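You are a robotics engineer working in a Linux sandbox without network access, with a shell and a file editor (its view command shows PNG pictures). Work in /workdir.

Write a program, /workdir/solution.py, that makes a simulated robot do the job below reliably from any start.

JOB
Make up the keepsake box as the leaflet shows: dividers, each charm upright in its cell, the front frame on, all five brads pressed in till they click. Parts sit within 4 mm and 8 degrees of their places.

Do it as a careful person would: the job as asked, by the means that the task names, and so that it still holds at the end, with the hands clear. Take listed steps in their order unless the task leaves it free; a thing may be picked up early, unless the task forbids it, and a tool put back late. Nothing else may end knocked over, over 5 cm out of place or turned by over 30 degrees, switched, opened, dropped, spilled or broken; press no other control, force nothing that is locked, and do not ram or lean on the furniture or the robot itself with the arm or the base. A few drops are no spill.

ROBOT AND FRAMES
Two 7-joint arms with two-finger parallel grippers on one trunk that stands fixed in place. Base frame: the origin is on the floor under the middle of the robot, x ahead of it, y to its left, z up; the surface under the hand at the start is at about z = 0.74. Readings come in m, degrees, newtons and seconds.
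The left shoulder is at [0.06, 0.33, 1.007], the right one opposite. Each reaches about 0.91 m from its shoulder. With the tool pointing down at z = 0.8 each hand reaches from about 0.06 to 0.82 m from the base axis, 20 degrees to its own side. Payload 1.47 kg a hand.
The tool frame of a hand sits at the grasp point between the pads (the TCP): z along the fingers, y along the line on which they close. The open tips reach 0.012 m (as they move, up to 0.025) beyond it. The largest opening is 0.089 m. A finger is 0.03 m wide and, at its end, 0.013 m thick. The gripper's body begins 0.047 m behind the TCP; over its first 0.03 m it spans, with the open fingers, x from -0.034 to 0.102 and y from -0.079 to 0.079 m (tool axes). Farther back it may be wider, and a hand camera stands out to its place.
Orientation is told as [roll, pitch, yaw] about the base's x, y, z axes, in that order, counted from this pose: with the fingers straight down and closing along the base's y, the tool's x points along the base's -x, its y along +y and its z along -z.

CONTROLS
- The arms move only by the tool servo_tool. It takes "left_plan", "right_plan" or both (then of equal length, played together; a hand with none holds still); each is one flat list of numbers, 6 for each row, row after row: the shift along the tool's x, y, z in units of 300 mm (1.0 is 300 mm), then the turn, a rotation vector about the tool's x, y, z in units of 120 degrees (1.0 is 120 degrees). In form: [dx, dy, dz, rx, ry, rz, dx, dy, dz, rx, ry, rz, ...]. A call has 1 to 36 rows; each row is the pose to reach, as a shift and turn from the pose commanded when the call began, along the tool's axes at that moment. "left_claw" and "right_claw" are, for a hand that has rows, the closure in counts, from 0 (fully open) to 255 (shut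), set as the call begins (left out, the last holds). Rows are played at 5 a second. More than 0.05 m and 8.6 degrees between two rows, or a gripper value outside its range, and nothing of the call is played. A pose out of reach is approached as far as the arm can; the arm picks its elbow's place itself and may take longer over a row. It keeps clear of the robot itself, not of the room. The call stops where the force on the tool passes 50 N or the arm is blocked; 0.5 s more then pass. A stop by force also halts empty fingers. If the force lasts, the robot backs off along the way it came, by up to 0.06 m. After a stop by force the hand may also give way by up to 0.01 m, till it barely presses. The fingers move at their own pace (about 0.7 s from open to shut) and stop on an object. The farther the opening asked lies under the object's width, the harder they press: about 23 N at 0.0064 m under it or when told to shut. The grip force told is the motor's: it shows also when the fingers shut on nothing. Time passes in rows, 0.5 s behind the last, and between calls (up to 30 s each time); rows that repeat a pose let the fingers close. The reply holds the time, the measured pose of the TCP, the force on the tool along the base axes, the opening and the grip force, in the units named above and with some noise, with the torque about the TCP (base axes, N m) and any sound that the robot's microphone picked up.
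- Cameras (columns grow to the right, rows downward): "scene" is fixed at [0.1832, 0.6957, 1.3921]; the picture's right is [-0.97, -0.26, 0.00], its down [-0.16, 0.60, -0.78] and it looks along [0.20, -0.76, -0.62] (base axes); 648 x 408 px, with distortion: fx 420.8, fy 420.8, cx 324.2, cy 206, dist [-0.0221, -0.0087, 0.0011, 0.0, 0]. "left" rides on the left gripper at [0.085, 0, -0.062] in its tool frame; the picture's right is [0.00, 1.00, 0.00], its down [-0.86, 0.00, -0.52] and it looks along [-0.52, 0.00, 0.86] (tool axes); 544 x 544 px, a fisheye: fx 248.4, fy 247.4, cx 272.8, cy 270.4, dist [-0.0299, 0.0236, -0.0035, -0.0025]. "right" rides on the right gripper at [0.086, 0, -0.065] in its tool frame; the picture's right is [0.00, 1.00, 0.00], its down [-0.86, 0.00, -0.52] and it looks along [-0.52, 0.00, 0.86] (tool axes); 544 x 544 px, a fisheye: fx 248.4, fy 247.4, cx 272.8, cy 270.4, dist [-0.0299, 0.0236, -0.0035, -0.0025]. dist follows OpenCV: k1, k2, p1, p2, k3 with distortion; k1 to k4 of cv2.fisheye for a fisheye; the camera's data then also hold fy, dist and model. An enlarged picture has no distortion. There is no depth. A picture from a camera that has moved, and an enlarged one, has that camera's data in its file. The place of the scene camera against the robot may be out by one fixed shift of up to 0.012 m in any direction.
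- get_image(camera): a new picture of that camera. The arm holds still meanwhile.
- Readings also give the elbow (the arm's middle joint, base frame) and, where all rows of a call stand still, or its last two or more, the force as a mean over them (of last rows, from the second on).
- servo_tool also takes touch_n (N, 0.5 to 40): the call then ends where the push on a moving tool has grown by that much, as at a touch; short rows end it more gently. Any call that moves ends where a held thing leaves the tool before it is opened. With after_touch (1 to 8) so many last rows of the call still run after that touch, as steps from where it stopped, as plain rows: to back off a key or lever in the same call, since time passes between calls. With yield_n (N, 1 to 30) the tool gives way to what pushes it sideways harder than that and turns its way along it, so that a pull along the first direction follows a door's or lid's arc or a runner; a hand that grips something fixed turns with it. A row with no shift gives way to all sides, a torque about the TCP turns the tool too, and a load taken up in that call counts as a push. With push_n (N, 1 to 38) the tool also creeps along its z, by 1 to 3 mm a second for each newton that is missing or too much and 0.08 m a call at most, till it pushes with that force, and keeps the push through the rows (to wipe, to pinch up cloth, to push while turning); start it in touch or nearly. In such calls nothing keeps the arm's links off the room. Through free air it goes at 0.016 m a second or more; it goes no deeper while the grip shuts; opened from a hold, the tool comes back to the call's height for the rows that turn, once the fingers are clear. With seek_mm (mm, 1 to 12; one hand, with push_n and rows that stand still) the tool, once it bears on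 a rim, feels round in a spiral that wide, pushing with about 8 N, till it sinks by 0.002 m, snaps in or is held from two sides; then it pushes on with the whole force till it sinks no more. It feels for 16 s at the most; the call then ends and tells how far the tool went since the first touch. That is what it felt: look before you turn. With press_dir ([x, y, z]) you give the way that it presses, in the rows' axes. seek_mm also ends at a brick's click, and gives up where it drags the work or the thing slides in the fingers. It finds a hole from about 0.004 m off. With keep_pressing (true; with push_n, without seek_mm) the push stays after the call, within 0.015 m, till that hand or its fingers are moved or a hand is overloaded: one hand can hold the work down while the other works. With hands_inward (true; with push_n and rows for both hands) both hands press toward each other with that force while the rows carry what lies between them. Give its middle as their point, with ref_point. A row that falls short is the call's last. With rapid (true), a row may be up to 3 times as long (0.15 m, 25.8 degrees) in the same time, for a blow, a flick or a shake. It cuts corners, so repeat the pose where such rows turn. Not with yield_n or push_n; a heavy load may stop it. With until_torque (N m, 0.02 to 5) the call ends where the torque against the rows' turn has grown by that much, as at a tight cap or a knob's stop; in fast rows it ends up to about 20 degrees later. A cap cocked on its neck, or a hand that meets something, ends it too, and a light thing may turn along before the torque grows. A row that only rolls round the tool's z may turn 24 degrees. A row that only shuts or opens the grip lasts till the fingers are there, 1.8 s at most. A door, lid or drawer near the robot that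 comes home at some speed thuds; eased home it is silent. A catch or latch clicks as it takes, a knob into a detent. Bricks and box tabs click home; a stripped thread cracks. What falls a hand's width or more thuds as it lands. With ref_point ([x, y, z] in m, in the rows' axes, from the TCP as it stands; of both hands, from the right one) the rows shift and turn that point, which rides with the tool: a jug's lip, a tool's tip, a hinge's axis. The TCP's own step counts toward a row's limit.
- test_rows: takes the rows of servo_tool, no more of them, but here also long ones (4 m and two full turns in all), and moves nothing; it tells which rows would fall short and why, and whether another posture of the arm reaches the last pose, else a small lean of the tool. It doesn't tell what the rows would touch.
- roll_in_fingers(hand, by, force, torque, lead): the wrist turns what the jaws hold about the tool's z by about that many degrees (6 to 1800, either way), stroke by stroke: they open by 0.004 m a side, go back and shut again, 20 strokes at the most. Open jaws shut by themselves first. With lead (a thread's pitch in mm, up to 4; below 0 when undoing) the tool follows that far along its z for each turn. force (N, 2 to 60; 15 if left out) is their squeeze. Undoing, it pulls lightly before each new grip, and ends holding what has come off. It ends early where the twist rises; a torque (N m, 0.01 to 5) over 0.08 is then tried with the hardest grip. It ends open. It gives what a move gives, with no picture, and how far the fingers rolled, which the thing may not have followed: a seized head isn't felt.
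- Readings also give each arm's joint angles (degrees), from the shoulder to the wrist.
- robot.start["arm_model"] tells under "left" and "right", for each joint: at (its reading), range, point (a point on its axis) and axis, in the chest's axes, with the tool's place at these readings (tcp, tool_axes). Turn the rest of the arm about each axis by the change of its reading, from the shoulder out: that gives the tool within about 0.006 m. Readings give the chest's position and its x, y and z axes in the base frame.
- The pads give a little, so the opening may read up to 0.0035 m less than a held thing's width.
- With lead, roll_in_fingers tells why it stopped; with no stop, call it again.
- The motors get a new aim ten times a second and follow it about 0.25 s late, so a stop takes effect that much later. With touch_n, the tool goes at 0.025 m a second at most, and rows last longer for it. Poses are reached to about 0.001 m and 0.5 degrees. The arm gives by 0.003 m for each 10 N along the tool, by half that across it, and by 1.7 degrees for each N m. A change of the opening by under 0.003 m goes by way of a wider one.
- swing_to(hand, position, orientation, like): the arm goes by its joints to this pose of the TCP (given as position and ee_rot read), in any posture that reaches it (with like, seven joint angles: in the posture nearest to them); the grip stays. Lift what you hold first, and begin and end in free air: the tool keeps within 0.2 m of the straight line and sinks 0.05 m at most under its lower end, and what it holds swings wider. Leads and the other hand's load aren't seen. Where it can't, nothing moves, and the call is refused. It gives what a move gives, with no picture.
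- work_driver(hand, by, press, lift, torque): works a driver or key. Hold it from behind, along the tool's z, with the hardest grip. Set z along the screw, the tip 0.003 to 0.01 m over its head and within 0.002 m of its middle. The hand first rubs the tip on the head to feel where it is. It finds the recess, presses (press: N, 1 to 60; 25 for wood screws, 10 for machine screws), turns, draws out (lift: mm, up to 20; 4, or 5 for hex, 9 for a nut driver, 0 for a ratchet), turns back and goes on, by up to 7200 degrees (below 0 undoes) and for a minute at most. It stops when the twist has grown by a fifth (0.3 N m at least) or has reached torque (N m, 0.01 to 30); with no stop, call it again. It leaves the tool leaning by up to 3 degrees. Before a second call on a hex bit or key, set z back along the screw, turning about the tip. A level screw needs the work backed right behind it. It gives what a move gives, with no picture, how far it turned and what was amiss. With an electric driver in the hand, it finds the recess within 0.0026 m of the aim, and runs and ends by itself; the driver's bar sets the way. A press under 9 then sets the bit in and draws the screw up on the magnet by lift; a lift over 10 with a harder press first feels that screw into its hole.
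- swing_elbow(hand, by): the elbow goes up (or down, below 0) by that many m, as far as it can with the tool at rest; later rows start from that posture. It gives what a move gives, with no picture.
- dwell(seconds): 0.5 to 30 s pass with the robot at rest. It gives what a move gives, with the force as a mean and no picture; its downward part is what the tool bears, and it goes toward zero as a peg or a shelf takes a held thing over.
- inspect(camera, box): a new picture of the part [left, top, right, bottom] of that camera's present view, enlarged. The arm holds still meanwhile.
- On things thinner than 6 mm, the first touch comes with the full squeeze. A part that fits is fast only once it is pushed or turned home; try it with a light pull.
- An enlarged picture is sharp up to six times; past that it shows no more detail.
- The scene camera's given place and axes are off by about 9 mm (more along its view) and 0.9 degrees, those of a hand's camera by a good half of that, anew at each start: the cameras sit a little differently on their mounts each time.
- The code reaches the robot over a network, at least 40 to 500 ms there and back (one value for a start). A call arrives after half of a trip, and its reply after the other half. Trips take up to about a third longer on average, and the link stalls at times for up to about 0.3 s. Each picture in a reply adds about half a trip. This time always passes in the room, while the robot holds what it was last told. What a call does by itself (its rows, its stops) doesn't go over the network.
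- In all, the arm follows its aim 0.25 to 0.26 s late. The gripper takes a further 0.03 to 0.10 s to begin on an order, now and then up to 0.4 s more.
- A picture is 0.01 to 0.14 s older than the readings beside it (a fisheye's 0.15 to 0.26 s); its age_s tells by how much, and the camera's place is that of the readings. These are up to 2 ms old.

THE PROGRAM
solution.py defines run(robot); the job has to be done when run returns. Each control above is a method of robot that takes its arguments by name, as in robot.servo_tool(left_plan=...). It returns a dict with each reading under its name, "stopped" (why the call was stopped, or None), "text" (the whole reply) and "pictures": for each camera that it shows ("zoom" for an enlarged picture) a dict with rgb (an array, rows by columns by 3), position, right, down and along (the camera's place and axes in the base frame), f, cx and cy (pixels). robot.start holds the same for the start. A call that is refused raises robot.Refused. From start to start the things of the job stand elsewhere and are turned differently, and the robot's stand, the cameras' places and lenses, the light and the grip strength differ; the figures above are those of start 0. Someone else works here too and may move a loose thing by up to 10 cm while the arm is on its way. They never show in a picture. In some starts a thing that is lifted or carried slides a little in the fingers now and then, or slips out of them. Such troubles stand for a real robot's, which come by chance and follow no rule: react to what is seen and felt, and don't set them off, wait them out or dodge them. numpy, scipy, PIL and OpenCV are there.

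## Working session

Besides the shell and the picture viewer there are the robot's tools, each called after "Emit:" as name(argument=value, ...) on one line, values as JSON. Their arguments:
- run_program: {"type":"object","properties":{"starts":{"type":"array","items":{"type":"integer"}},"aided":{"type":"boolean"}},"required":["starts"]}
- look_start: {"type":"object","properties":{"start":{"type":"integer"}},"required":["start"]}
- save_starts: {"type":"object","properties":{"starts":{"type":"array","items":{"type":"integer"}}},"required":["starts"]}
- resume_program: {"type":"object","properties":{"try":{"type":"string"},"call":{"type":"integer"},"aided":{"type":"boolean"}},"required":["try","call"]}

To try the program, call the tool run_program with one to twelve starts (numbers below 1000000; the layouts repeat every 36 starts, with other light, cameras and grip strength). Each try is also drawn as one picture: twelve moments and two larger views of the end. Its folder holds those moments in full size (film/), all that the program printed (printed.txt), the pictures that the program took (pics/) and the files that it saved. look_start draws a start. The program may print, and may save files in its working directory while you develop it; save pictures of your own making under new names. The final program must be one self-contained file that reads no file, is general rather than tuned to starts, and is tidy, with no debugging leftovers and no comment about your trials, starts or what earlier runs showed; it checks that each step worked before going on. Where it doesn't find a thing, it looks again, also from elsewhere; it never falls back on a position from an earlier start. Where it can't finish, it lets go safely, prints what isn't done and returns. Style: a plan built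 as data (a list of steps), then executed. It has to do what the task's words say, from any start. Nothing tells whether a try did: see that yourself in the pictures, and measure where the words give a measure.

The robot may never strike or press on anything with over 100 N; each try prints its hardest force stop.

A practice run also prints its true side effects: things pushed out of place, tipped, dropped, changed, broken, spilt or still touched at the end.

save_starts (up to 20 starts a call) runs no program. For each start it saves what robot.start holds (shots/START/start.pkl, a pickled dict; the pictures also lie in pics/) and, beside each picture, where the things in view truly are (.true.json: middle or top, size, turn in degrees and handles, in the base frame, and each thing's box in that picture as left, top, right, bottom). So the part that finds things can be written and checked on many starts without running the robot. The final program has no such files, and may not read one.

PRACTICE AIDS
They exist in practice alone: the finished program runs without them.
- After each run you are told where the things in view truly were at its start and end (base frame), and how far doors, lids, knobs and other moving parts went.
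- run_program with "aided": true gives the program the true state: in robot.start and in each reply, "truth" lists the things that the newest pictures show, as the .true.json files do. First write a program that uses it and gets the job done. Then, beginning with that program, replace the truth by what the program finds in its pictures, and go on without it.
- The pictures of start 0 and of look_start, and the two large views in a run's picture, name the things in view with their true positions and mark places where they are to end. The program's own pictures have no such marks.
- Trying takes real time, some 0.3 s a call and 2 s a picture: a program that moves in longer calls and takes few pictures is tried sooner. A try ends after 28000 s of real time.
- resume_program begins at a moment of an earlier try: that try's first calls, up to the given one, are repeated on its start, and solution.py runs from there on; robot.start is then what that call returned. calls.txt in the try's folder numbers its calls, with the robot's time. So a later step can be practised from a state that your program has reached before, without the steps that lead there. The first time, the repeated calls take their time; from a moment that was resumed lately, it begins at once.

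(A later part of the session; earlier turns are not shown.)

```bash
cd /workdir; cat src/a_base.py src/b_camera.py src/c_arm.py src/d_hand.py
```

```text
"""Makes up the keepsake box: dividers, charms, front frame and brads, in the leaflet's order.

Lengths are in metres. Poses are 4 x 4 matrices in the base frame. A part's own frame has its origin in the middle of
its underside (a brad's: under its head) and, once the part is in the box, the box's axes: x toward the hanger, z up.
"""
import itertools
import re
from dataclasses import dataclass, field, replace
from functools import partial

import cv2
import numpy as np
from scipy.optimize import least_squares
from scipy.spatial import ConvexHull
from scipy.spatial.transform import Rotation

MM = 0.001
UP = np.array([0.0, 0.0, 1.0])


class Trouble(Exception):
    """An action did not work out; the step that it belongs to may be tried again."""


# ---------------------------------------------------------------------------------------------------------- geometry

def pose(position=(0, 0, 0), rotation=None):
    matrix = np.eye(4)
    matrix[:3, 3] = position
    if rotation is not None:
        matrix[:3, :3] = rotation
    return matrix


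def turn(axis, degrees):
    """The rotation about the named axis, as a pose."""
    return pose(rotation=Rotation.from_euler(axis, degrees, degrees=True).as_matrix())


def shift(x=0.0, y=0.0, z=0.0):
    return pose((x, y, z))


def nudge(vector):
    """The pose for a shift and a rotation vector (radians)."""
    return pose(vector[:3], Rotation.from_rotvec(vector[3:6]).as_matrix())


def inverse(matrix):
    return pose(-matrix[:3, :3].T @ matrix[:3, 3], matrix[:3, :3].T)


def apply(matrix, points):
    return np.asarray(points, float) @ matrix[:3, :3].T + matrix[:3, 3]


def unit(vectors):
    vectors = np.asarray(vectors, float)
    return vectors / np.maximum(np.linalg.norm(vectors, axis=-1, keepdims=True), 1e-12)


def gap(first, second):
    """How far two poses are apart: metres and degrees."""
    angle = Rotation.from_matrix(first[:3, :3].T @ second[:3, :3]).magnitude()
    return np.linalg.norm(first[:3, 3] - second[:3, 3]), np.degrees(angle)


def lean(matrix):
    """The angle in degrees between a pose's z axis and the vertical."""
    return np.degrees(np.arccos(np.clip(matrix[2, 2], -1, 1)))


def heading(matrix):
    return np.degrees(np.arctan2(matrix[1, 0] - matrix[0, 1], matrix[0, 0] + matrix[1, 1]))


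def between(first, second, share):
    rotation = Rotation.from_matrix(first[:3, :3].T @ second[:3, :3]).as_rotvec()
    return pose(first[:3, 3] + share * (second[:3, 3] - first[:3, 3]),
                first[:3, :3] @ Rotation.from_rotvec(share * rotation).as_matrix())


def raised(matrix, height):
    return shift(z=height) @ matrix


@dataclass
class Block:
    """A cuboid: the pose of its middle and its half sizes."""
    pose: np.ndarray
    half: np.ndarray

    def moved(self, matrix):
        return Block(matrix @ self.pose, self.half)

    def corners(self):
        return apply(self.pose, np.array(list(itertools.product((-1, 1), repeat=3))) * self.half)

    def distance(self, points):
        """The signed distance of points from the surface."""
        return self.distance_within(np.moveaxis((points - self.pose[:3, 3]) @ self.pose[:3, :3], -1, 0))

    def distance_within(self, coordinates):
        """The same for points given as the arrays of their x, y and z in the cuboid's own frame."""
        x, y, z = (np.abs(values) - float(half) for values, half in zip(coordinates, self.half))
        outside = np.sqrt(np.maximum(x, 0) ** 2 + np.maximum(y, 0) ** 2 + np.maximum(z, 0) ** 2)
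        return outside + np.minimum(np.maximum(np.maximum(x, y), z), 0)

    def hides(self, points, eye, margin=0.0):
        """Whether the cuboid, grown by the margin, lies between each point and the eye."""
        start = (points - self.pose[:3, 3]) @ self.pose[:3, :3]
        way = (eye - points) @ self.pose[:3, :3]
        way = np.where(np.abs(way) < 1e-9, 1e-9, way)
        near, far = (-self.half - margin - start) / way, (self.half + margin - start) / way
        enter, leave = np.minimum(near, far).max(axis=-1), np.maximum(near, far).min(axis=-1)
        return (enter < leave) & (leave > 0) & (enter < 1)


def block(x, y, z):
    """The cuboid with these ranges, given in millimetres."""
    ranges = np.sort(np.array([x, y, z], float), axis=1) * MM
    return Block(pose(ranges.mean(axis=1)), (ranges[:, 1] - ranges[:, 0]) / 2)


# ----------------------------------------------------------------------------------------------------------- pictures

def tones(rgb, white):
    """Colours as a log brightness and two log ratios that give the hue (their angle) and its depth (their length)."""
    logs = np.log(np.asarray(rgb, np.float32) / white.astype(np.float32) + 0.03)
    return logs @ np.array([[0.333, 0.333, 0.333], [0.816, -0.408, -0.408], [0, 0.707, -0.707]], np.float32).T


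class View:
    """A picture from a hand's camera, with the tool's pose and the camera's pose in the tool frame (its mount)."""

    def __init__(self, picture, tool, mount, white, blockers):
        self.picture, self.tool, self.white, self.blockers = picture, tool, white, blockers
        self.rgb = np.ascontiguousarray(picture["rgb"])
        self.focal = np.array([picture["f"], picture.get("fy", picture["f"])])
        self.centre = np.array([picture["cx"], picture["cy"]])
        self.fisheye = picture.get("model") == "fisheye"
        self.dist = picture.get("dist")
        self.size = np.array(self.rgb.shape[1::-1])
        self.remount(mount)

    def remount(self, mount):
        self.mount, self.pose = mount, self.tool @ mount
        self.eye = self.pose[:3, 3]

    def behind(self, solids):
        """The same view, in which these blocks hide things too."""
        cores = [Block(solid.pose, solid.half - 1.5 * MM) for solid in solids if solid.half.min() > 2 * MM]
        return View(self.picture, self.tool, self.mount, self.white, self.blockers + cores)

    def _bend(self, angle):
        return 1 + sum(k * angle ** (2 * n + 2) for n, k in enumerate(self.dist))

    def project(self, points):
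        local = (np.asarray(points, float) - self.eye) @ self.pose[:3, :3]
        side, depth = local[..., :2], local[..., 2:]
        if self.fisheye:
            radius = np.maximum(np.linalg.norm(side, axis=-1, keepdims=True), 1e-12)
            angle = np.arctan2(radius, depth)
            flat = side / radius * angle * self._bend(np.minimum(angle, 1.4))
        else:
            flat = side / np.maximum(depth, 1e-3)
        return flat * self.focal + self.centre

    def rays(self, pixels):
        flat = (np.asarray(pixels, float) - self.centre) / self.focal
        if self.fisheye:
            bent = angle = np.maximum(np.linalg.norm(flat, axis=-1, keepdims=True), 1e-12)
            for _ in range(6):
                angle = bent / self._bend(np.minimum(angle, 1.4))
            local = np.concatenate([flat / bent * np.sin(angle), np.cos(angle)], axis=-1)
        else:
            local = np.concatenate([flat, np.ones_like(flat[..., :1])], axis=-1)
        return unit(local) @ self.pose[:3, :3].T

    def on_level(self, pixels, height):
        """Where the pixels' rays meet the level plane at that height."""
        rays = self.rays(pixels)
        return self.eye + rays * (height - self.eye[2]) / np.minimum(rays[..., 2:], -1e-6)

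    def grain(self, points):
        """The size of a pixel at the points."""
        return np.linalg.norm(np.mean(points, axis=0) - self.eye) / self.focal[0]

    def shows(self, points, border=4):
        """Whether the points lie in the picture and are not behind the hand."""
        points = np.asarray(points, float)
        pixels = self.project(points)
        seen = ((pixels >= border) & (pixels < self.size - 1 - border)).all(axis=-1)
        if self.fisheye:
            seen &= np.linalg.norm(pixels - self.centre, axis=-1) < self.size.min() / 2 - 8 - border
        for blocker in self.blockers:
            seen &= ~blocker.hides(points, self.eye)
        return seen

    def sample(self, pixels, image=None):
        """The image's values at an (n, m, 2) array of pixels."""
        image = self.rgb if image is None else image
        return cv2.remap(image, np.asarray(pixels, np.float32), None, cv2.INTER_LINEAR,
                         borderMode=cv2.BORDER_REPLICATE).astype(np.float32)


class Chart:
    """A true-to-scale grid on the xy plane of a pose. Rows run against x and columns against y."""

    def __init__(self, plane, half, step):
        self.plane, self.step = plane, step
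        self.reach = np.round(np.broadcast_to(half, 2) / step).astype(int)
        self.shape = tuple(2 * self.reach + 1)
        self.points = self.point(np.stack(np.indices(self.shape), axis=-1))

    def point(self, cells):
        flat = (self.reach - np.asarray(cells, float)) * self.step
        return apply(self.plane, np.concatenate([flat, np.zeros_like(flat[..., :1])], axis=-1))

    def draw(self, view, image=None):
        return view.sample(view.project(self.points), image)


# --------------------------------------------------------------------------------------------------------------- arms

TOOL_DOWN = np.diag([-1.0, 1.0, -1.0, 1.0])
CAMERA = np.array([0.085, 0.0, -0.062])
CAMERA_AIM = unit([-0.36, 0.0, 0.93])
PICK_PLAY, PUT_PLAY = 8 * MM, 5 * MM
OPENINGS = np.array([0.0, 7.7, 18.7, 32.8, 46.9, 68.2, 88.8]) * MM
CLAW_COUNTS = np.array([251, 230, 200, 160, 120, 60, 0])
TIP_REACH = np.array([25.0, 25.2, 25.3, 24.7, 23.4, 19.4, 12.2]) * MM


def tip_reach(opening):
    """How far the fingertips reach beyond the TCP."""
    return float(np.interp(opening, OPENINGS, TIP_REACH))


def hand_blocks(opening):
    """The fingers, their links and the gripper's body, in the tool frame."""
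    inner, tip = opening / 2 / MM, tip_reach(opening) / MM
    blocks = [block((-34, 34), (-60, 60), (-150, -47))]
    for side in (-1, 1):
        blocks.append(block((-15, 15), (side * inner, side * (inner + 13)), (tip - 40, tip)))
        blocks.append(block((-19, 19), (side * inner, side * (inner + 35)), (-70, tip - 36)))
    return blocks


def hand_bulk(tool, opening):
    """The whole hand at a tool pose, with its camera and its wrist."""
    blocks = hand_blocks(opening) + [block((34, 108), (-24, 24), (-140, -42)), block((-55, 55), (-55, 55), (-300, -120))]
    return [solid.moved(tool) for solid in blocks]


def finger_balls(width, play=0.0):
    """Small balls (x, y, z, radius in the tool frame) on the room that the fingers sweep as they open by the play."""
    inner, outer, tip = width / 2 / MM, (width + play) / 2 / MM + 13, tip_reach(width) / MM
    return np.array([(x, side * y, tip - z, 0.5) for side in (-1, 1) for x in np.linspace(-14.5, 14.5, 7)
                     for y in np.linspace(inner + 0.5, outer - 0.5, 4) for z in (0.5, 8, 17, 28)
                     if z < 1 or abs(x) > 14 or y > outer - 1]) * MM


def body_balls(width):
    """Balls that enclose the fingers' links, the gripper's body, its camera and the wrist."""
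    inner, tip = width / 2 / MM, tip_reach(width) / MM
    balls = [(0, 0, -z, 50) for z in (100, 150, 200, 250)]
    balls += [(85, 0, -64, 24), (62, 0, -95, 22), (40, 0, -125, 22), (-50, 0, -135, 30)]
    for side in (-1, 1):
        balls += [(0, side * (inner + 15), tip - 52, 20), (0, side * 48, -78, 32)]
    return np.array(balls) * MM


def clearance(tools, balls, obstacles, enough=0.03):
    """For each tool pose, how far the balls that ride on it keep from the obstacles, as far as that is under enough."""
    tools = np.asarray(tools).reshape(-1, 4, 4)
    middle = (balls[:, :3].min(axis=0) + balls[:, :3].max(axis=0)) / 2
    reach = (np.linalg.norm(balls[:, :3] - middle, axis=1) + balls[:, 3]).max()
    middles = tools[:, :3, :3] @ middle + tools[:, :3, 3]
    centres = np.vstack([balls[:, :3].T, np.ones(len(balls))]).astype(np.float32)
    least = np.full(len(tools), enough)
    for obstacle in obstacles:
        near = (obstacle.distance(middles) < reach + least) & (least > -5 * MM)
        if near.any():
            local = (inverse(obstacle.pose) @ tools[near])[:, :3].transpose(1, 0, 2).astype(np.float32) @ centres
            least[near] = np.minimum(least[near], (obstacle.distance_within(local) - balls[:, 3]).min(axis=1))
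    return least


class Kinematics:
    """An arm's joints, for many postures at once."""

    def __init__(self, model, chest):
        self.zero, self.limits = np.radians(model["at"]), np.radians(model["range"])
        self.points = apply(chest, model["point"])
        self.axes = unit(model["axis"]) @ chest[:3, :3].T
        self.tool = chest @ pose(model["tcp"], Rotation.from_matrix(np.array(model["tool_axes"]).T).as_matrix())
        self.shoulder = self.points[0]
        self.screws = np.zeros((7, 4, 4))
        self.screws[:, :3, :3] = np.cross(np.eye(3), self.axes[:, None])
        self.screws[:, :3, 3] = np.cross(self.points, self.axes)

    def forward(self, joints):
        """The tool's poses, and each joint's point and axis."""
        angles = (joints - self.zero)[..., None, None]
        chain = np.eye(4) + np.sin(angles) * self.screws + (1 - np.cos(angles)) * (self.screws @ self.screws)
        for joint in range(1, 7):
            chain[:, joint] = chain[:, joint - 1] @ chain[:, joint]
        points, axes = ((chain[..., :3, :3] @ vectors[..., None])[..., 0] for vectors in (self.points, self.axes))
        return chain[:, -1] @ self.tool, points + chain[..., :3, 3], axes

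    def solve(self, targets):
        """Elbow-up postures for the tool poses, and how many degrees each keeps from a limit (below 0: no reach)."""
        targets = np.asarray(targets)
        wrist = targets[:, :3, 3] - 0.25 * targets[:, :3, 2] - self.shoulder
        joints = np.tile(np.radians([0.0, 10, 0, 115, 0, 55, 0]), (len(targets), 1))
        joints[:, 0] = np.arctan2(wrist[:, 1], wrist[:, 0]) * self.axes[0, 2]
        tool, _, axes = self.forward(joints)
        joints[:, 6] = np.arctan2((np.cross(tool[:, :3, 0], targets[:, :3, 0]) * axes[:, 6]).sum(axis=1),
                                  (tool[:, :3, 0] * targets[:, :3, 0]).sum(axis=1))
        ease = np.array([1, 1, 0.05, 1, 0.5, 1, 1])
        short = np.ones(len(targets), bool)
        for _ in range(16):
            tool, points, axes = self.forward(joints[short])
            twist = np.cross(tool[:, :3, :3], targets[short, :3, :3], axis=1).sum(axis=2) / 2
            error = np.concatenate([targets[short, :3, 3] - tool[:, :3, 3], 0.3 * twist], axis=1)
            slopes = np.concatenate([np.cross(axes, tool[:, None, :3, 3] - points), 0.3 * axes], axis=2)
            weighted = slopes * ease[:, None]
            system = weighted.transpose(0, 2, 1) @ slopes + 2e-4 * np.eye(6)
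            step = (weighted @ np.linalg.solve(system, error[..., None]))[..., 0]
            joints[short] += step * np.minimum(1, 0.35 / np.maximum(np.abs(step).max(axis=1, keepdims=True), 1e-9))
            short[short] = np.linalg.norm(error, axis=1) > 0.5 * MM
            if not short.any():
                break
        joints[:, 6] = (joints[:, 6] + np.pi) % (2 * np.pi) - np.pi
        room = np.degrees(np.minimum(joints - self.limits[:, 0], self.limits[:, 1] - joints))
        room[:, 3] = np.minimum(room[:, 3], np.degrees(joints[:, 3]) - 35)
        room[:, 4] = 80 - np.degrees(np.abs(joints[:, 4]))
        return joints, np.where(short, -1.0, room.min(axis=1))


@dataclass
class Load:
    """What a hand holds: the part, its pose in the tool frame and the width that is gripped."""
    part: "Part"
    held: np.ndarray
    width: float


class Hand:
    """One arm with its gripper and camera. All hands share one dict of the newest readings."""

    def __init__(self, robot, name, readings):
        self.robot, self.name, self.readings = robot, name, readings
        chest = pose(readings["chest position"], Rotation.from_matrix(np.array(readings["chest axes"]).T).as_matrix())
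        self.arm = Kinematics(readings["arm_model"][name], chest)
        self.lens = readings["pictures"][name]
        axes = Rotation.from_matrix(np.array([self.lens[axis] for axis in ("right", "down", "along")]).T).as_matrix()
        self.mount = inverse(self.tool) @ pose(self.lens["position"], axes)
        self.white = np.full(3, 200.0)
        self.aim = self.tool
        self.claw = 0
        self.load = None
        self.sounds = []

    def read(self, what):
        return self.readings[f"{self.name}_{what}"]

    @property
    def tool(self):
        return pose(self.read("position")) @ turn("xyz", self.read("ee_rot")) @ TOOL_DOWN

    @property
    def joints(self):
        return np.radians(self.read("joint angles"))

    @property
    def opening(self):
        return self.read("width")

    def balls(self):
        """Balls in the tool frame that stand for the hand, at its present and its ordered opening, and for its load."""
        ordered = np.interp(self.claw, CLAW_COUNTS[::-1], OPENINGS[::-1]) if self.load is None else self.opening
        groups = [balls(width) for width in {self.opening, ordered} for balls in (finger_balls, body_balls)]
        if self.load is not None:
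            groups.append(self.load.part.shape.balls(self.load.held))
        return np.concatenate(groups)

    def bulk(self):
        """Blocks that stand for the hand and its load where they are now."""
        carried = [] if self.load is None else self.load.part.shape.blocks(self.tool @ self.load.held)
        return hand_bulk(self.tool, self.opening) + carried

    def call(self, control, **arguments):
        try:
            reply = getattr(self.robot, control)(**arguments)
        except self.robot.Refused as refusal:
            raise Trouble(f"{control} was refused: {refusal}") from None
        self.readings.update(reply)
        self.sounds += re.findall(r"\b(?:snap|pop)\b", reply["text"])
        return reply

    def play(self, poses, **options):
        """Goes through the poses, a row for each. Gives the last reply; its "stopped" tells of a stop."""
        for first in range(0, len(poses), 36):
            plan = []
            for target in poses[first:first + 36]:
                step = inverse(self.aim) @ target
                plan += [*(step[:3, 3] / 0.3), *(Rotation.from_matrix(step[:3, :3]).as_rotvec(degrees=True) / 120)]
            reply = self.call("servo_tool", **{f"{self.name}_plan": [float(value) for value in plan],
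                                               f"{self.name}_claw": self.claw}, **options)
            self.aim = self._commanded(poses[first:first + 36], reply["stopped"], "push_n" in options)
            if self.load is not None and self.opening < self.load.width / 2:
                raise Trouble(f"the {self.load.part.kind.name} slipped out of the fingers")
            if reply["stopped"]:
                break
        return reply

    def _commanded(self, poses, stopped, pushed):
        """The pose that the controller holds after a call, from which the next rows count."""
        aim, tool = poses[-1].copy(), self.tool
        if stopped and "measured" in stopped:
            aim = tool
        elif stopped:
            stretch = [between(a, b, share) for a, b in zip([self.aim, *poses], poses) for share in np.linspace(0, 1, 21)]
            aim = min(stretch, key=lambda option: np.linalg.norm(option[:3, 3] - tool[:3, 3]))
        elif pushed:
            aim[2, 3] = tool[2, 3]
        distance, angle = gap(aim, tool)
        return aim if distance < 6 * MM and angle < 2.5 else tool

    def rows_to(self, target, pace=0.03, start=None):
        start = self.aim if start is None else start
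        distance, angle = gap(start, target)
        count = int(max(1, np.ceil(distance / pace), np.ceil(angle / 7)))
        return [between(start, target, (row + 1) / count) for row in range(count)]

    def glide(self, target, pace=0.03, **options):
        """Goes to the pose on a straight line, by the pace each row."""
        return self.play(self.rows_to(target, pace) + [target], **options)

    def settle(self):
        """Lets the hand come to rest in free air. A small bob frees an arm that has stopped short."""
        self.play([raised(self.aim, 3 * MM), self.aim, self.aim])
        self.aim = self.tool

    def swing(self, target, joints):
        """Goes to the pose by the joints. Gives False if the robot finds no such way."""
        angles = Rotation.from_matrix((target @ TOOL_DOWN)[:3, :3]).as_euler("xyz", degrees=True)
        try:
            reply = self.call("swing_to", hand=self.name, position=target[:3, 3].tolist(), orientation=angles.tolist(),
                              like=np.degrees(joints).tolist())
        except Trouble:
            return False
        self.aim = self.tool if reply["stopped"] else target
        return True

    def set_opening(self, opening):
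        """Sets the opening that the fingers take with the next rows."""
        self.claw = 255 if opening <= 0 else int(round(np.interp(opening, OPENINGS, CLAW_COUNTS)))

    def grip(self, opening, rows=3):
        self.set_opening(opening)
        return self.play([self.aim] * rows)

    def view_of(self, picture):
        tool = self.tool
        return View(picture, tool, self.mount, self.white, [solid.moved(tool) for solid in hand_blocks(self.opening)])

    def look(self):
        return self.view_of(self.call("get_image", camera=self.name)["pictures"][self.name])

    def look_closely(self, points):
        """An enlarged picture of the part of the view that holds the points."""
        wide = self.view_of(self.lens)
        pixels = wide.project(points)
        low, high = pixels.min(axis=0), pixels.max(axis=0)
        half = np.clip((high - low).max() / 2 + 8, 45, 170)
        middle = np.clip((low + high) / 2, half + 20, wide.size - half - 20)
        box = [int(value) for value in (*(middle - half), *(middle + half))]
        return self.view_of(self.call("inspect", camera=self.name, box=box)["pictures"]["zoom"])
```

```bash
cd /workdir; cat src/e_shapes.py src/f1_vision.py
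```

```text
# ------------------------------------------------------------------------------------------------------------- shapes

class Solid:
    """A convex body, given by its corners."""

    def __init__(self, corners):
        self.corners = np.array(corners, float)
        self.hull = ConvexHull(self.corners)
        self.planes = np.unique(np.round(self.hull.equations, 6), axis=0)
        low, high = self.corners.min(axis=0), self.corners.max(axis=0)
        self.block = Block(pose((low + high) / 2), (high - low) / 2)

    def depth(self, points):
        """How deep the points lie inside; below 0 outside."""
        return -(points @ self.planes[:, :3].T + self.planes[:, 3]).max(axis=-1)

    def hides(self, points, eye):
        outside = points @ self.planes[:, :3].T + self.planes[:, 3]
        closing = (points - eye) @ self.planes[:, :3].T
        share = outside / np.where(np.abs(closing) < 1e-12, 1e-12, closing)
        enter = np.where(closing > 0, share, 0).max(axis=-1)
        return np.maximum(enter, 0) < np.where(closing < 0, share, 1).min(axis=-1)

    def edges(self, spacing):
        """Samples along the edges: the point, the edge's direction and the normals of the two faces that meet."""
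        hull, samples = self.hull, []
        for face, others in enumerate(hull.neighbors):
            for other in others[others > face]:
                first, second = hull.equations[[face, other], :3]
                if first @ second < 0.9999:
                    start, end = hull.points[np.intersect1d(hull.simplices[face], hull.simplices[other])]
                    count = max(int(np.ceil(np.linalg.norm(end - start) / spacing)), 4 * int(spacing > 2 * MM))
                    samples += [(start + (end - start) * (index + 0.5) / count, unit(end - start), first, second)
                                for index in range(count)]
        return np.array(samples)


def cuboid(x, y, z):
    return Solid(block(x, y, z).corners())


def lathe(profile, centre=(0, 0), sides=24):
    """A round body from (radius, height) pairs in millimetres."""
    angles = np.arange(sides) * 2 * np.pi / sides
    return Solid(np.array([(centre[0] + radius * np.cos(angle), centre[1] + radius * np.sin(angle), height)
                           for radius, height in profile for angle in angles]) * MM)


def ring(outer, inner, z):
    """Four bars round a window; the half sizes and heights are in millimetres."""
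    (x, y), (u, v) = outer, inner
    return [cuboid((side * u, side * x), (-y, y), z) for side in (-1, 1)] + [
        cuboid((-u, u), (side * v, side * y), z) for side in (-1, 1)]


class Pinch:
    """The ways to hold a part by one pair of faces: tool poses in its frame, by attitude and by spot on the pads.

    The faces are given by their middle, a turn whose y runs across them, their distance and their size, in
    millimetres. A hold has to cover the least share of what the best one covers."""

    def __init__(self, middle, across, width, size, tilts, least, cost=0.0, clear_of=()):
        self.width = width * MM
        spots = np.array([(x, 0, z) for x in np.linspace(-0.5, 0.5, 9) * size[0]
                          for z in np.linspace(-0.5, 0.5, 21) * size[1]]) * MM
        offsets = np.array([shift(aside * MM, 0, depth * MM) for aside in (0, -5, 5, -10, 10)
                            for depth in np.arange(1.5 - size[1] / 2, size[1] / 2 + 5, 1.5)])
        tips = np.array([turn("y", tilt) @ TOOL_DOWN @ turn("z", flip) for tilt in tilts for flip in (0, 180)])
        tips = tips[:, None] @ offsets
        on_pad = (spots - tips[:, :, None, :3, 3]) @ tips[:, :, :3, :3]
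        share = ((np.abs(on_pad[..., 0]) < 13.5 * MM) & (on_pad[..., 2] < -0.5 * MM)).mean(axis=-1)
        share /= share.max()
        self.tools = pose(np.array(middle) * MM) @ across @ tips @ shift(z=-tip_reach(self.width))
        room = clearance(self.tools, finger_balls(self.width, PICK_PLAY), [solid.block for solid in clear_of])
        excess = 15 * np.abs(offsets[:, 0, 3]) + 100 * np.maximum(offsets[:, 2, 3] - size[1] / 2 * MM, 0)
        self.costs = np.where((share >= least) & (room.reshape(share.shape) > 1 * MM),
                              cost + 1.5 * (1 - share) + excess, np.inf)


@dataclass
class Shape:
    """What a kind of part looks like and how it is handled."""
    solids: list
    pinches: list = ()
    turns: int = 1                  # it looks the same after so many even turns about its z
    rests: list = (np.eye(4),)      # the attitudes in which it lies still
    stances: list = (np.eye(4),)    # those in which it can be let go on the mat
    offers: list = ()               # those in which it can go from hand to hand
    giving: list = ()               # the pinches that then leave room for the other hand
    drop: float = 0.0               # how far above its place it may be let go
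    slack: float = 2 * MM           # how far short of its place it has passed all that it could catch on
    wobble: float = 15.0            # how far it may lean, in degrees, where it lies on an edge
    trimmings: list = ()            # further solids, which only hide things
    slides: list = ()               # shifts after which it looks nearly the same
    ends: list = ()                 # points near its ends, each with whether it lies inside
    flip: np.ndarray = None         # a half turn after which only its markings tell a difference
    notches: list = ()              # points on its faces, each with whether a notch is cut there
    likeness_turns: int = 2
    holes: np.ndarray = field(default_factory=lambda: np.zeros((0, 3)))
    hole_radius: float = 0.0

    def __post_init__(self):
        self.corners = np.concatenate([solid.corners for solid in self.solids])
        self.middle = (self.corners.min(axis=0) + self.corners.max(axis=0)) / 2
        self.radius = np.linalg.norm(self.corners - self.middle, axis=1).max()
        self.spins = np.array([turn("z", 360 * index / self.turns) for index in range(self.turns)])
        edges = []
        for solid in self.solids:
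            samples = solid.edges(max(1.2 * MM, self.radius / 35))
            point, _, first, second = samples.transpose(1, 0, 2)
            probes = point + 0.1 * MM * np.array([first - second, second - first, first + second])
            buried = [(other.depth(probes) > 0).any(axis=0) for other in self.solids if other is not solid]
            edges.append(samples[~np.any(buried, axis=0)] if buried else samples)
        self.edges = np.concatenate(edges)
        self.outline = np.concatenate([self.edges[::max(1, len(self.edges) // 100), 0],
                                       self.corners[ConvexHull(self.corners).vertices]])

    def blocks(self, place):
        return [solid.block.moved(place) for solid in self.solids]

    def balls(self, place=np.eye(4)):
        return np.column_stack([apply(place, self.outline), np.zeros(len(self.outline))])

    def surroundings(self, place, margin):
        """Points that mark out the part, with a margin."""
        corners = apply(place, self.corners)
        return np.concatenate([corners + way * margin for way in (*np.eye(3)[:2], *-np.eye(3)[:2])])

    def sits(self, place, seat):
        """Whether no corner is farther from where the seat puts it than a part that is home can be."""
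        misses = np.abs([apply(place @ spin, self.corners) - apply(seat, self.corners) for spin in self.spins])
        return (misses.max(axis=1) < (3.5 * MM, 3.5 * MM, 3 * MM)).all(axis=1).any()

    def resting(self, attitude, point):
        """The pose in which the part has this attitude and lies on a level support, its middle over the point."""
        corners = apply(attitude, self.corners)
        return pose(point - [*apply(attitude, self.middle)[:2], corners[:, 2].min()]) @ attitude


# ------------------------------------------------------------------------------------------------------------ the kit

BY_Y, BY_X = turn("z", 0), turn("z", 90)
BOX_TOP, BOX_FLOOR, FRAME_SEAT, BRAD_SEAT = 21 * MM, 5 * MM, 17 * MM, 34 * MM
BOX_HALF = np.array([89, 101]) * MM
CELL_PITCH = np.array([49, 57]) * MM
HOLES = np.array([(82, 0), (82, 94), (82, -94), (-82, 94), (-82, -94)]) * MM
BOX_HOLES = np.column_stack([HOLES, np.full(5, BOX_TOP)])


def box_shape():
    solids = ring(BOX_HALF / MM, (75, 87), (0, 21)) + ring((75, 87), (71, 83), (0, 19))
    return Shape(solids + [cuboid((-71, 71), (-83, 83), (0, 5))], holes=BOX_HOLES, hole_radius=2.3 * MM)


def divider_shape(length, notch, whole, notched, across):
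    """A strip on edge: whole over one range of heights, notched over the other. It lies along x, turned by across."""
    stretches = [(-length / 2, -notch - 3), (3 - notch, notch - 3), (notch + 3, length / 2)]
    bars = [cuboid((-length / 2, length / 2), (-2.5, 2.5), whole)] + [cuboid(x, (-2.5, 2.5), notched) for x in stretches]
    spin = turn("z", across)
    by_faces = [Pinch(apply(spin, (share * length, 0, 9)), spin, 5, (30, 10), range(-30, 31, 10), 0.2, 3 * abs(share))
                for share in (0, -0.25, 0.25)]
    by_edges = [Pinch(apply(spin, (way * share * length, 0, 7)), spin @ turn("x", 90), 14, (30, 4), (-15, 0, 15), 0.5,
                      3 * abs(share - 0.32)) for share in (0.2, 0.32, 0.44) for way in (-1, 1)]
    marks = [(apply(spin, (way * notch, y, 7 + z * np.sign(np.mean(heights) - 7))) * MM, heights == notched)
             for way in (-1, 1) for heights in (whole, notched) for y, z in ((-2.5, 4.5), (2.5, 4.5), (0, 7))]
    rests = [spin @ turn("x", roll) @ inverse(spin) for roll in (0, 90, 45)]
    return Shape([Solid(apply(spin, bar.corners)) for bar in bars], by_faces + by_edges, turns=2, rests=rests,
                 offers=rests[2:], giving=by_edges, drop=2 * MM, slack=5 * MM,
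                 slides=[pose(apply(spin, (way * 6 * MM, 0, 0))) for way in (-1, 1)],
                 ends=[(apply(spin, (way * (length / 2 + beyond), 0, 7)) * MM, beyond < 0)
                       for way in (-1, 1) for beyond in (-4, 9)],
                 flip=shift(z=14 * MM) @ spin @ turn("x", 180) @ inverse(spin), notches=marks)


def charm_shape():
    plate, stem = cuboid((-20.8, 20.8), (-24.8, 24.8), (0, 3)), cuboid((-13.8, 13.8), (-13.8, 13.8), (3, 23.9))
    tilts = (0, -10, 10, -20, 20, -30, 30, -40, 40, -50, 50, -65, 65, -80, 80)
    pinches = [Pinch((0, 0, 13.5), across, 28, (28, 21), tilts, least=0.22, clear_of=[plate]) for across in (BY_Y, BY_X)]
    pinches += [Pinch((0, 0, 1.5), across, width, (30, 3), (120, 135, 150, 180, 210, 225, 240), least=0.4, cost=2)
                for across, width in ((BY_Y, 50), (BY_X, 42))]
    stances = [np.eye(4)] + [turn(axis, sign * angle) for axis, angle in (("y", 108), ("x", 118)) for sign in (-1, 1)]
    return Shape([plate, stem], pinches, rests=[*stances, turn("x", 180)], stances=stances, drop=6 * MM,
                 offers=[turn(axis, angle) for axis in "xy" for angle in (-60, 60)], giving=pinches[2:],
                 slack=7 * MM, flip=turn("z", 180), trimmings=[lathe([(12, 24), (12, 26)], sides=8)])


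def frame_shape():
    solids = ring((93.7, 105.7), (70.1, 82.1), (4, 15.9)) + ring((93.7, 105.7), (89.8, 101.8), (0, 4))
    middles = [((side * 81.9, along, 10), BY_X) for side in (-1, 1) for along in (-28.5, 28.5)]
    middles += [((along, side * 93.9, 10), BY_Y) for side in (-1, 1) for along in (-24.5, 24.5)]
    pinches = [Pinch(middle, across, 23.8, (30, 12), range(-30, 31, 15), least=0.5) for middle, across in middles]
    return Shape(solids, pinches, drop=6 * MM, flip=turn("z", 180),
                 holes=np.column_stack([HOLES, np.full(5, 16 * MM)]), hole_radius=3 * MM)


BRAD_TILTS = (-10, -5, 5, 10, *range(-165, 181, 15))


def brad_shape(head, pinches, turns):
    pin = lathe([(1.85, 0), (1.85, -17.3), (0.6, -18.9)], sides=12)
    pinches = [*pinches, Pinch((0, 0, -12), BY_Y, 3.7, (1, 14), range(120, 241, 15), least=0.6, cost=1.5, clear_of=head)]
    return Shape([*head, pin], pinches, turns, rests=[np.eye(4), turn("x", 180), turn("x", 90)],
                 stances=[turn("x", 90)], drop=6 * MM, likeness_turns=turns)


def brass_shape():
    head = lathe([(9, 0), (9, 7.9), (6.3, 9.6), (3.1, 10.7), (0, 11)])
    return brad_shape([head], [Pinch((0, 0, 4.5), BY_Y, 18, (3, 9), BRAD_TILTS, least=0.55)], turns=24)


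def flower_shape():
    petals = [lathe([(4.65, 0), (4.65, 8.2), (3.7, 9.4)], apply(turn("z", angle), (8.2, 0, 0))[:2], sides=12)
              for angle in range(0, 360, 60)]
    pinches = [Pinch((0, 0, 4.5), BY_Y, 23.8, (9, 9), BRAD_TILTS, least=0.5),
               Pinch((0, 0, 4.5), BY_X, 26, (3, 9), BRAD_TILTS, least=0.6, cost=0.8)]
    return brad_shape([*petals, lathe([(8.5, 0.3), (8.5, 9), (3.5, 11)], sides=12)], pinches, turns=6)


BOX, CHARM, FRAME, BRASS, FLOWER = box_shape(), charm_shape(), frame_shape(), brass_shape(), flower_shape()
LONG = divider_shape(173, 28.5, whole=(0, 7), notched=(7, 14), across=90)
SHORT = divider_shape(149, 24.5, whole=(7, 14), notched=(0, 7), across=0)
STRIP = Shape([cuboid((-12, 12), (-106, 106), (0, 22))], turns=2, wobble=0, slides=[shift(y=-6 * MM), shift(y=6 * MM)])


# ------------------------------------------------------------------------------------------------------------- seeing

def brightness(rgb):
    return np.log(rgb.astype(np.float32).mean(axis=-1) + 6)


def spot_box(view, height):
    """The rough pose of the box, whose pale rim stands out from the mat on all four sides."""
    chart = Chart(shift(view.eye[0] + 0.1, view.eye[1], height + BOX_TOP), 0.42, 2.5 * MM)
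    image = chart.draw(view, brightness(view.rgb))
    seen = view.shows(chart.points).astype(np.float32)
    half = np.round(BOX_HALF / chart.step).astype(int)
    best = (-np.inf, None)
    for angle in range(-90, 90, 3):
        spin = cv2.getRotationMatrix2D(tuple(map(float, chart.reach[::-1])), -angle, 1)
        turned, valid = (cv2.warpAffine(layer, spin, chart.shape[::-1]) for layer in (image, seen))
        score = 0
        for axis in (0, 1):
            size = (3, half[1 - axis] * 2 // 3)[::1 if axis else -1]
            bands, whole = cv2.blur(turned, size), cv2.blur(valid, size) > 0.8
            for side, along in itertools.product((-1, 1), (-2, 0, 2)):
                def band(layer, outward):
                    return np.roll(layer, (side * (half[axis] + outward), along * half[1 - axis] // 3), (axis, 1 - axis))
                step = np.clip(band(bands, -3) - band(bands, 3), -0.3, 0.3)
                score = score + step * (band(whole, -3) & band(whole, 3))
        cell = np.unravel_index(score.argmax(), score.shape)
        if score[cell] > best[0]:
            offset = (chart.reach - cell) * chart.step
            best = (score[cell], chart.plane @ turn("z", angle) @ shift(*offset, -BOX_TOP))
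    return best[1], best[0]


def hole_centre(view, plane, radius):
    """The pixel of the middle of a dark hole near the plane's origin, or None."""
    chart = Chart(plane, radius + 4 * MM, 0.2 * MM)
    if not view.shows(chart.points[::10, ::10]).all():
        return None
    image = chart.draw(view).mean(axis=-1)
    cells = np.stack(np.indices(chart.shape), axis=-1)
    middle = chart.reach.astype(float)
    for _ in range(5):
        distance = np.linalg.norm(cells - middle, axis=-1) * chart.step
        wood = np.median(image[(distance > radius + 1.2 * MM) & (distance < radius + 2.4 * MM)])
        dark = np.percentile(image[distance < radius], 30)
        if dark > 0.8 * wood:
            return None
        weight = np.clip(((wood - image) / (wood - dark) - 0.25) / 0.4, 0, 1) * (distance < radius + 1.4 * MM)
        middle = (weight[..., None] * cells).sum(axis=(0, 1)) / weight.sum()
    found_radius = np.sqrt(weight.sum() / np.pi) * chart.step
    return view.project(chart.point(middle)) if 0.7 * radius < found_radius < 1.4 * radius else None


def spot_holes(view, guess, holes, radius, slack):
    """Finds a pattern of holes up to the slack from where the guess puts it. Gives {index: pixel}."""
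    plane = guess @ shift(z=holes[0, 2])
    chart = Chart(plane, np.abs(holes[:, :2]).max() * 1.2 + slack + 0.01, 0.6 * MM)
    image = chart.draw(view, brightness(view.rgb))
    size = 2 * int(radius / chart.step * 1.7) + 1
    closed = cv2.morphologyEx(image, cv2.MORPH_CLOSE, cv2.getStructuringElement(cv2.MORPH_ELLIPSE, (size, size)))
    spots = cv2.GaussianBlur(np.minimum(closed - image, 0.6), (0, 0), radius / chart.step * 0.6)
    spots = np.maximum(spots - cv2.blur(spots, (2 * size, 2 * size)), 0) * view.shows(chart.points)
    loose = cv2.dilate(spots, np.ones((3, 3), np.uint8))
    span = int(slack / chart.step)
    give = min(1.0, slack / 0.02)
    best = (-1, None)
    for scale, angle in itertools.product(1 + give * np.linspace(-0.09, 0.09, 13), give * np.linspace(-6, 6, 13)):
        cells = np.round(chart.reach - scale * apply(turn("z", angle), holes)[:, :2] / chart.step).astype(int)
        total = sum(np.sqrt(loose[row - span:row + span + 1, column - span:column + span + 1]) for row, column in cells)
        offset = np.unravel_index(total.argmax(), total.shape)
        if total[offset] > best[0]:
            best = (total[offset], cells + offset - span)
    found = {index: hole_centre(view, pose(chart.point(cell), plane[:3, :3]), radius) for index, cell in enumerate(best[1])}
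    return {index: pixel for index, pixel in found.items() if pixel is not None}


def hole_misses(view, found, points):
    """How far, in metres across the line of sight, the holes found as {index: pixel} lie from their points."""
    return np.ravel([(view.project(points[index]) - pixel) * view.grain(points[[index]]) for index, pixel in found.items()])


def fit_poses(misses, doubts, noise):
    """The small changes of pose, one for each row of doubts, that make the misses least; and the typical miss left."""
    doubts = np.array(doubts)

    def changes(values):
        return [nudge(row) for row in values.reshape(doubts.shape) * doubts]

    def misfit(values):
        return np.concatenate([misses(*changes(values)) / noise, values])

    rough = least_squares(misfit, np.zeros(doubts.size)).x
    best = changes(least_squares(misfit, rough, loss="cauchy", f_scale=3).x)
    return best, np.percentile(np.abs(misses(*best)), 75)


def fit_holes(view, found, guess, holes, doubt):
    """The level pose of a pattern of holes that is in doubt by so many metres, and the typical miss."""
    (change,), miss = fit_poses(lambda change: hole_misses(view, found, apply(guess @ change, holes)),
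                                [(doubt, doubt, 1e-4, 1e-4, 1e-4, 6 * doubt)], 0.15 * MM)
    return guess @ change, miss


def fit_mount(sightings, box):
    """The box's pose, the camera's mount and the typical miss, from (view, holes found) pairs.

    Each view also has the noise of the arm's readings allowed for."""
    mount = sightings[0][0].mount

    def misses(box_change, mount_change, *noises):
        for (view, _), noise in zip(sightings, noises):
            view.remount(noise @ mount @ mount_change)
        return np.concatenate([hole_misses(view, found, apply(box @ box_change, BOX_HOLES)) for view, found in sightings])

    doubts = [(0.02, 0.02, 0.01, 0.002, 0.002, 0.2), (0.012,) * 3 + (0.02,) * 3]
    changes, miss = fit_poses(misses, doubts + [(0.15 * MM,) * 3 + (0.001,) * 3] * len(sightings), 0.05 * MM)
    return box @ changes[0], mount @ changes[1], miss
```

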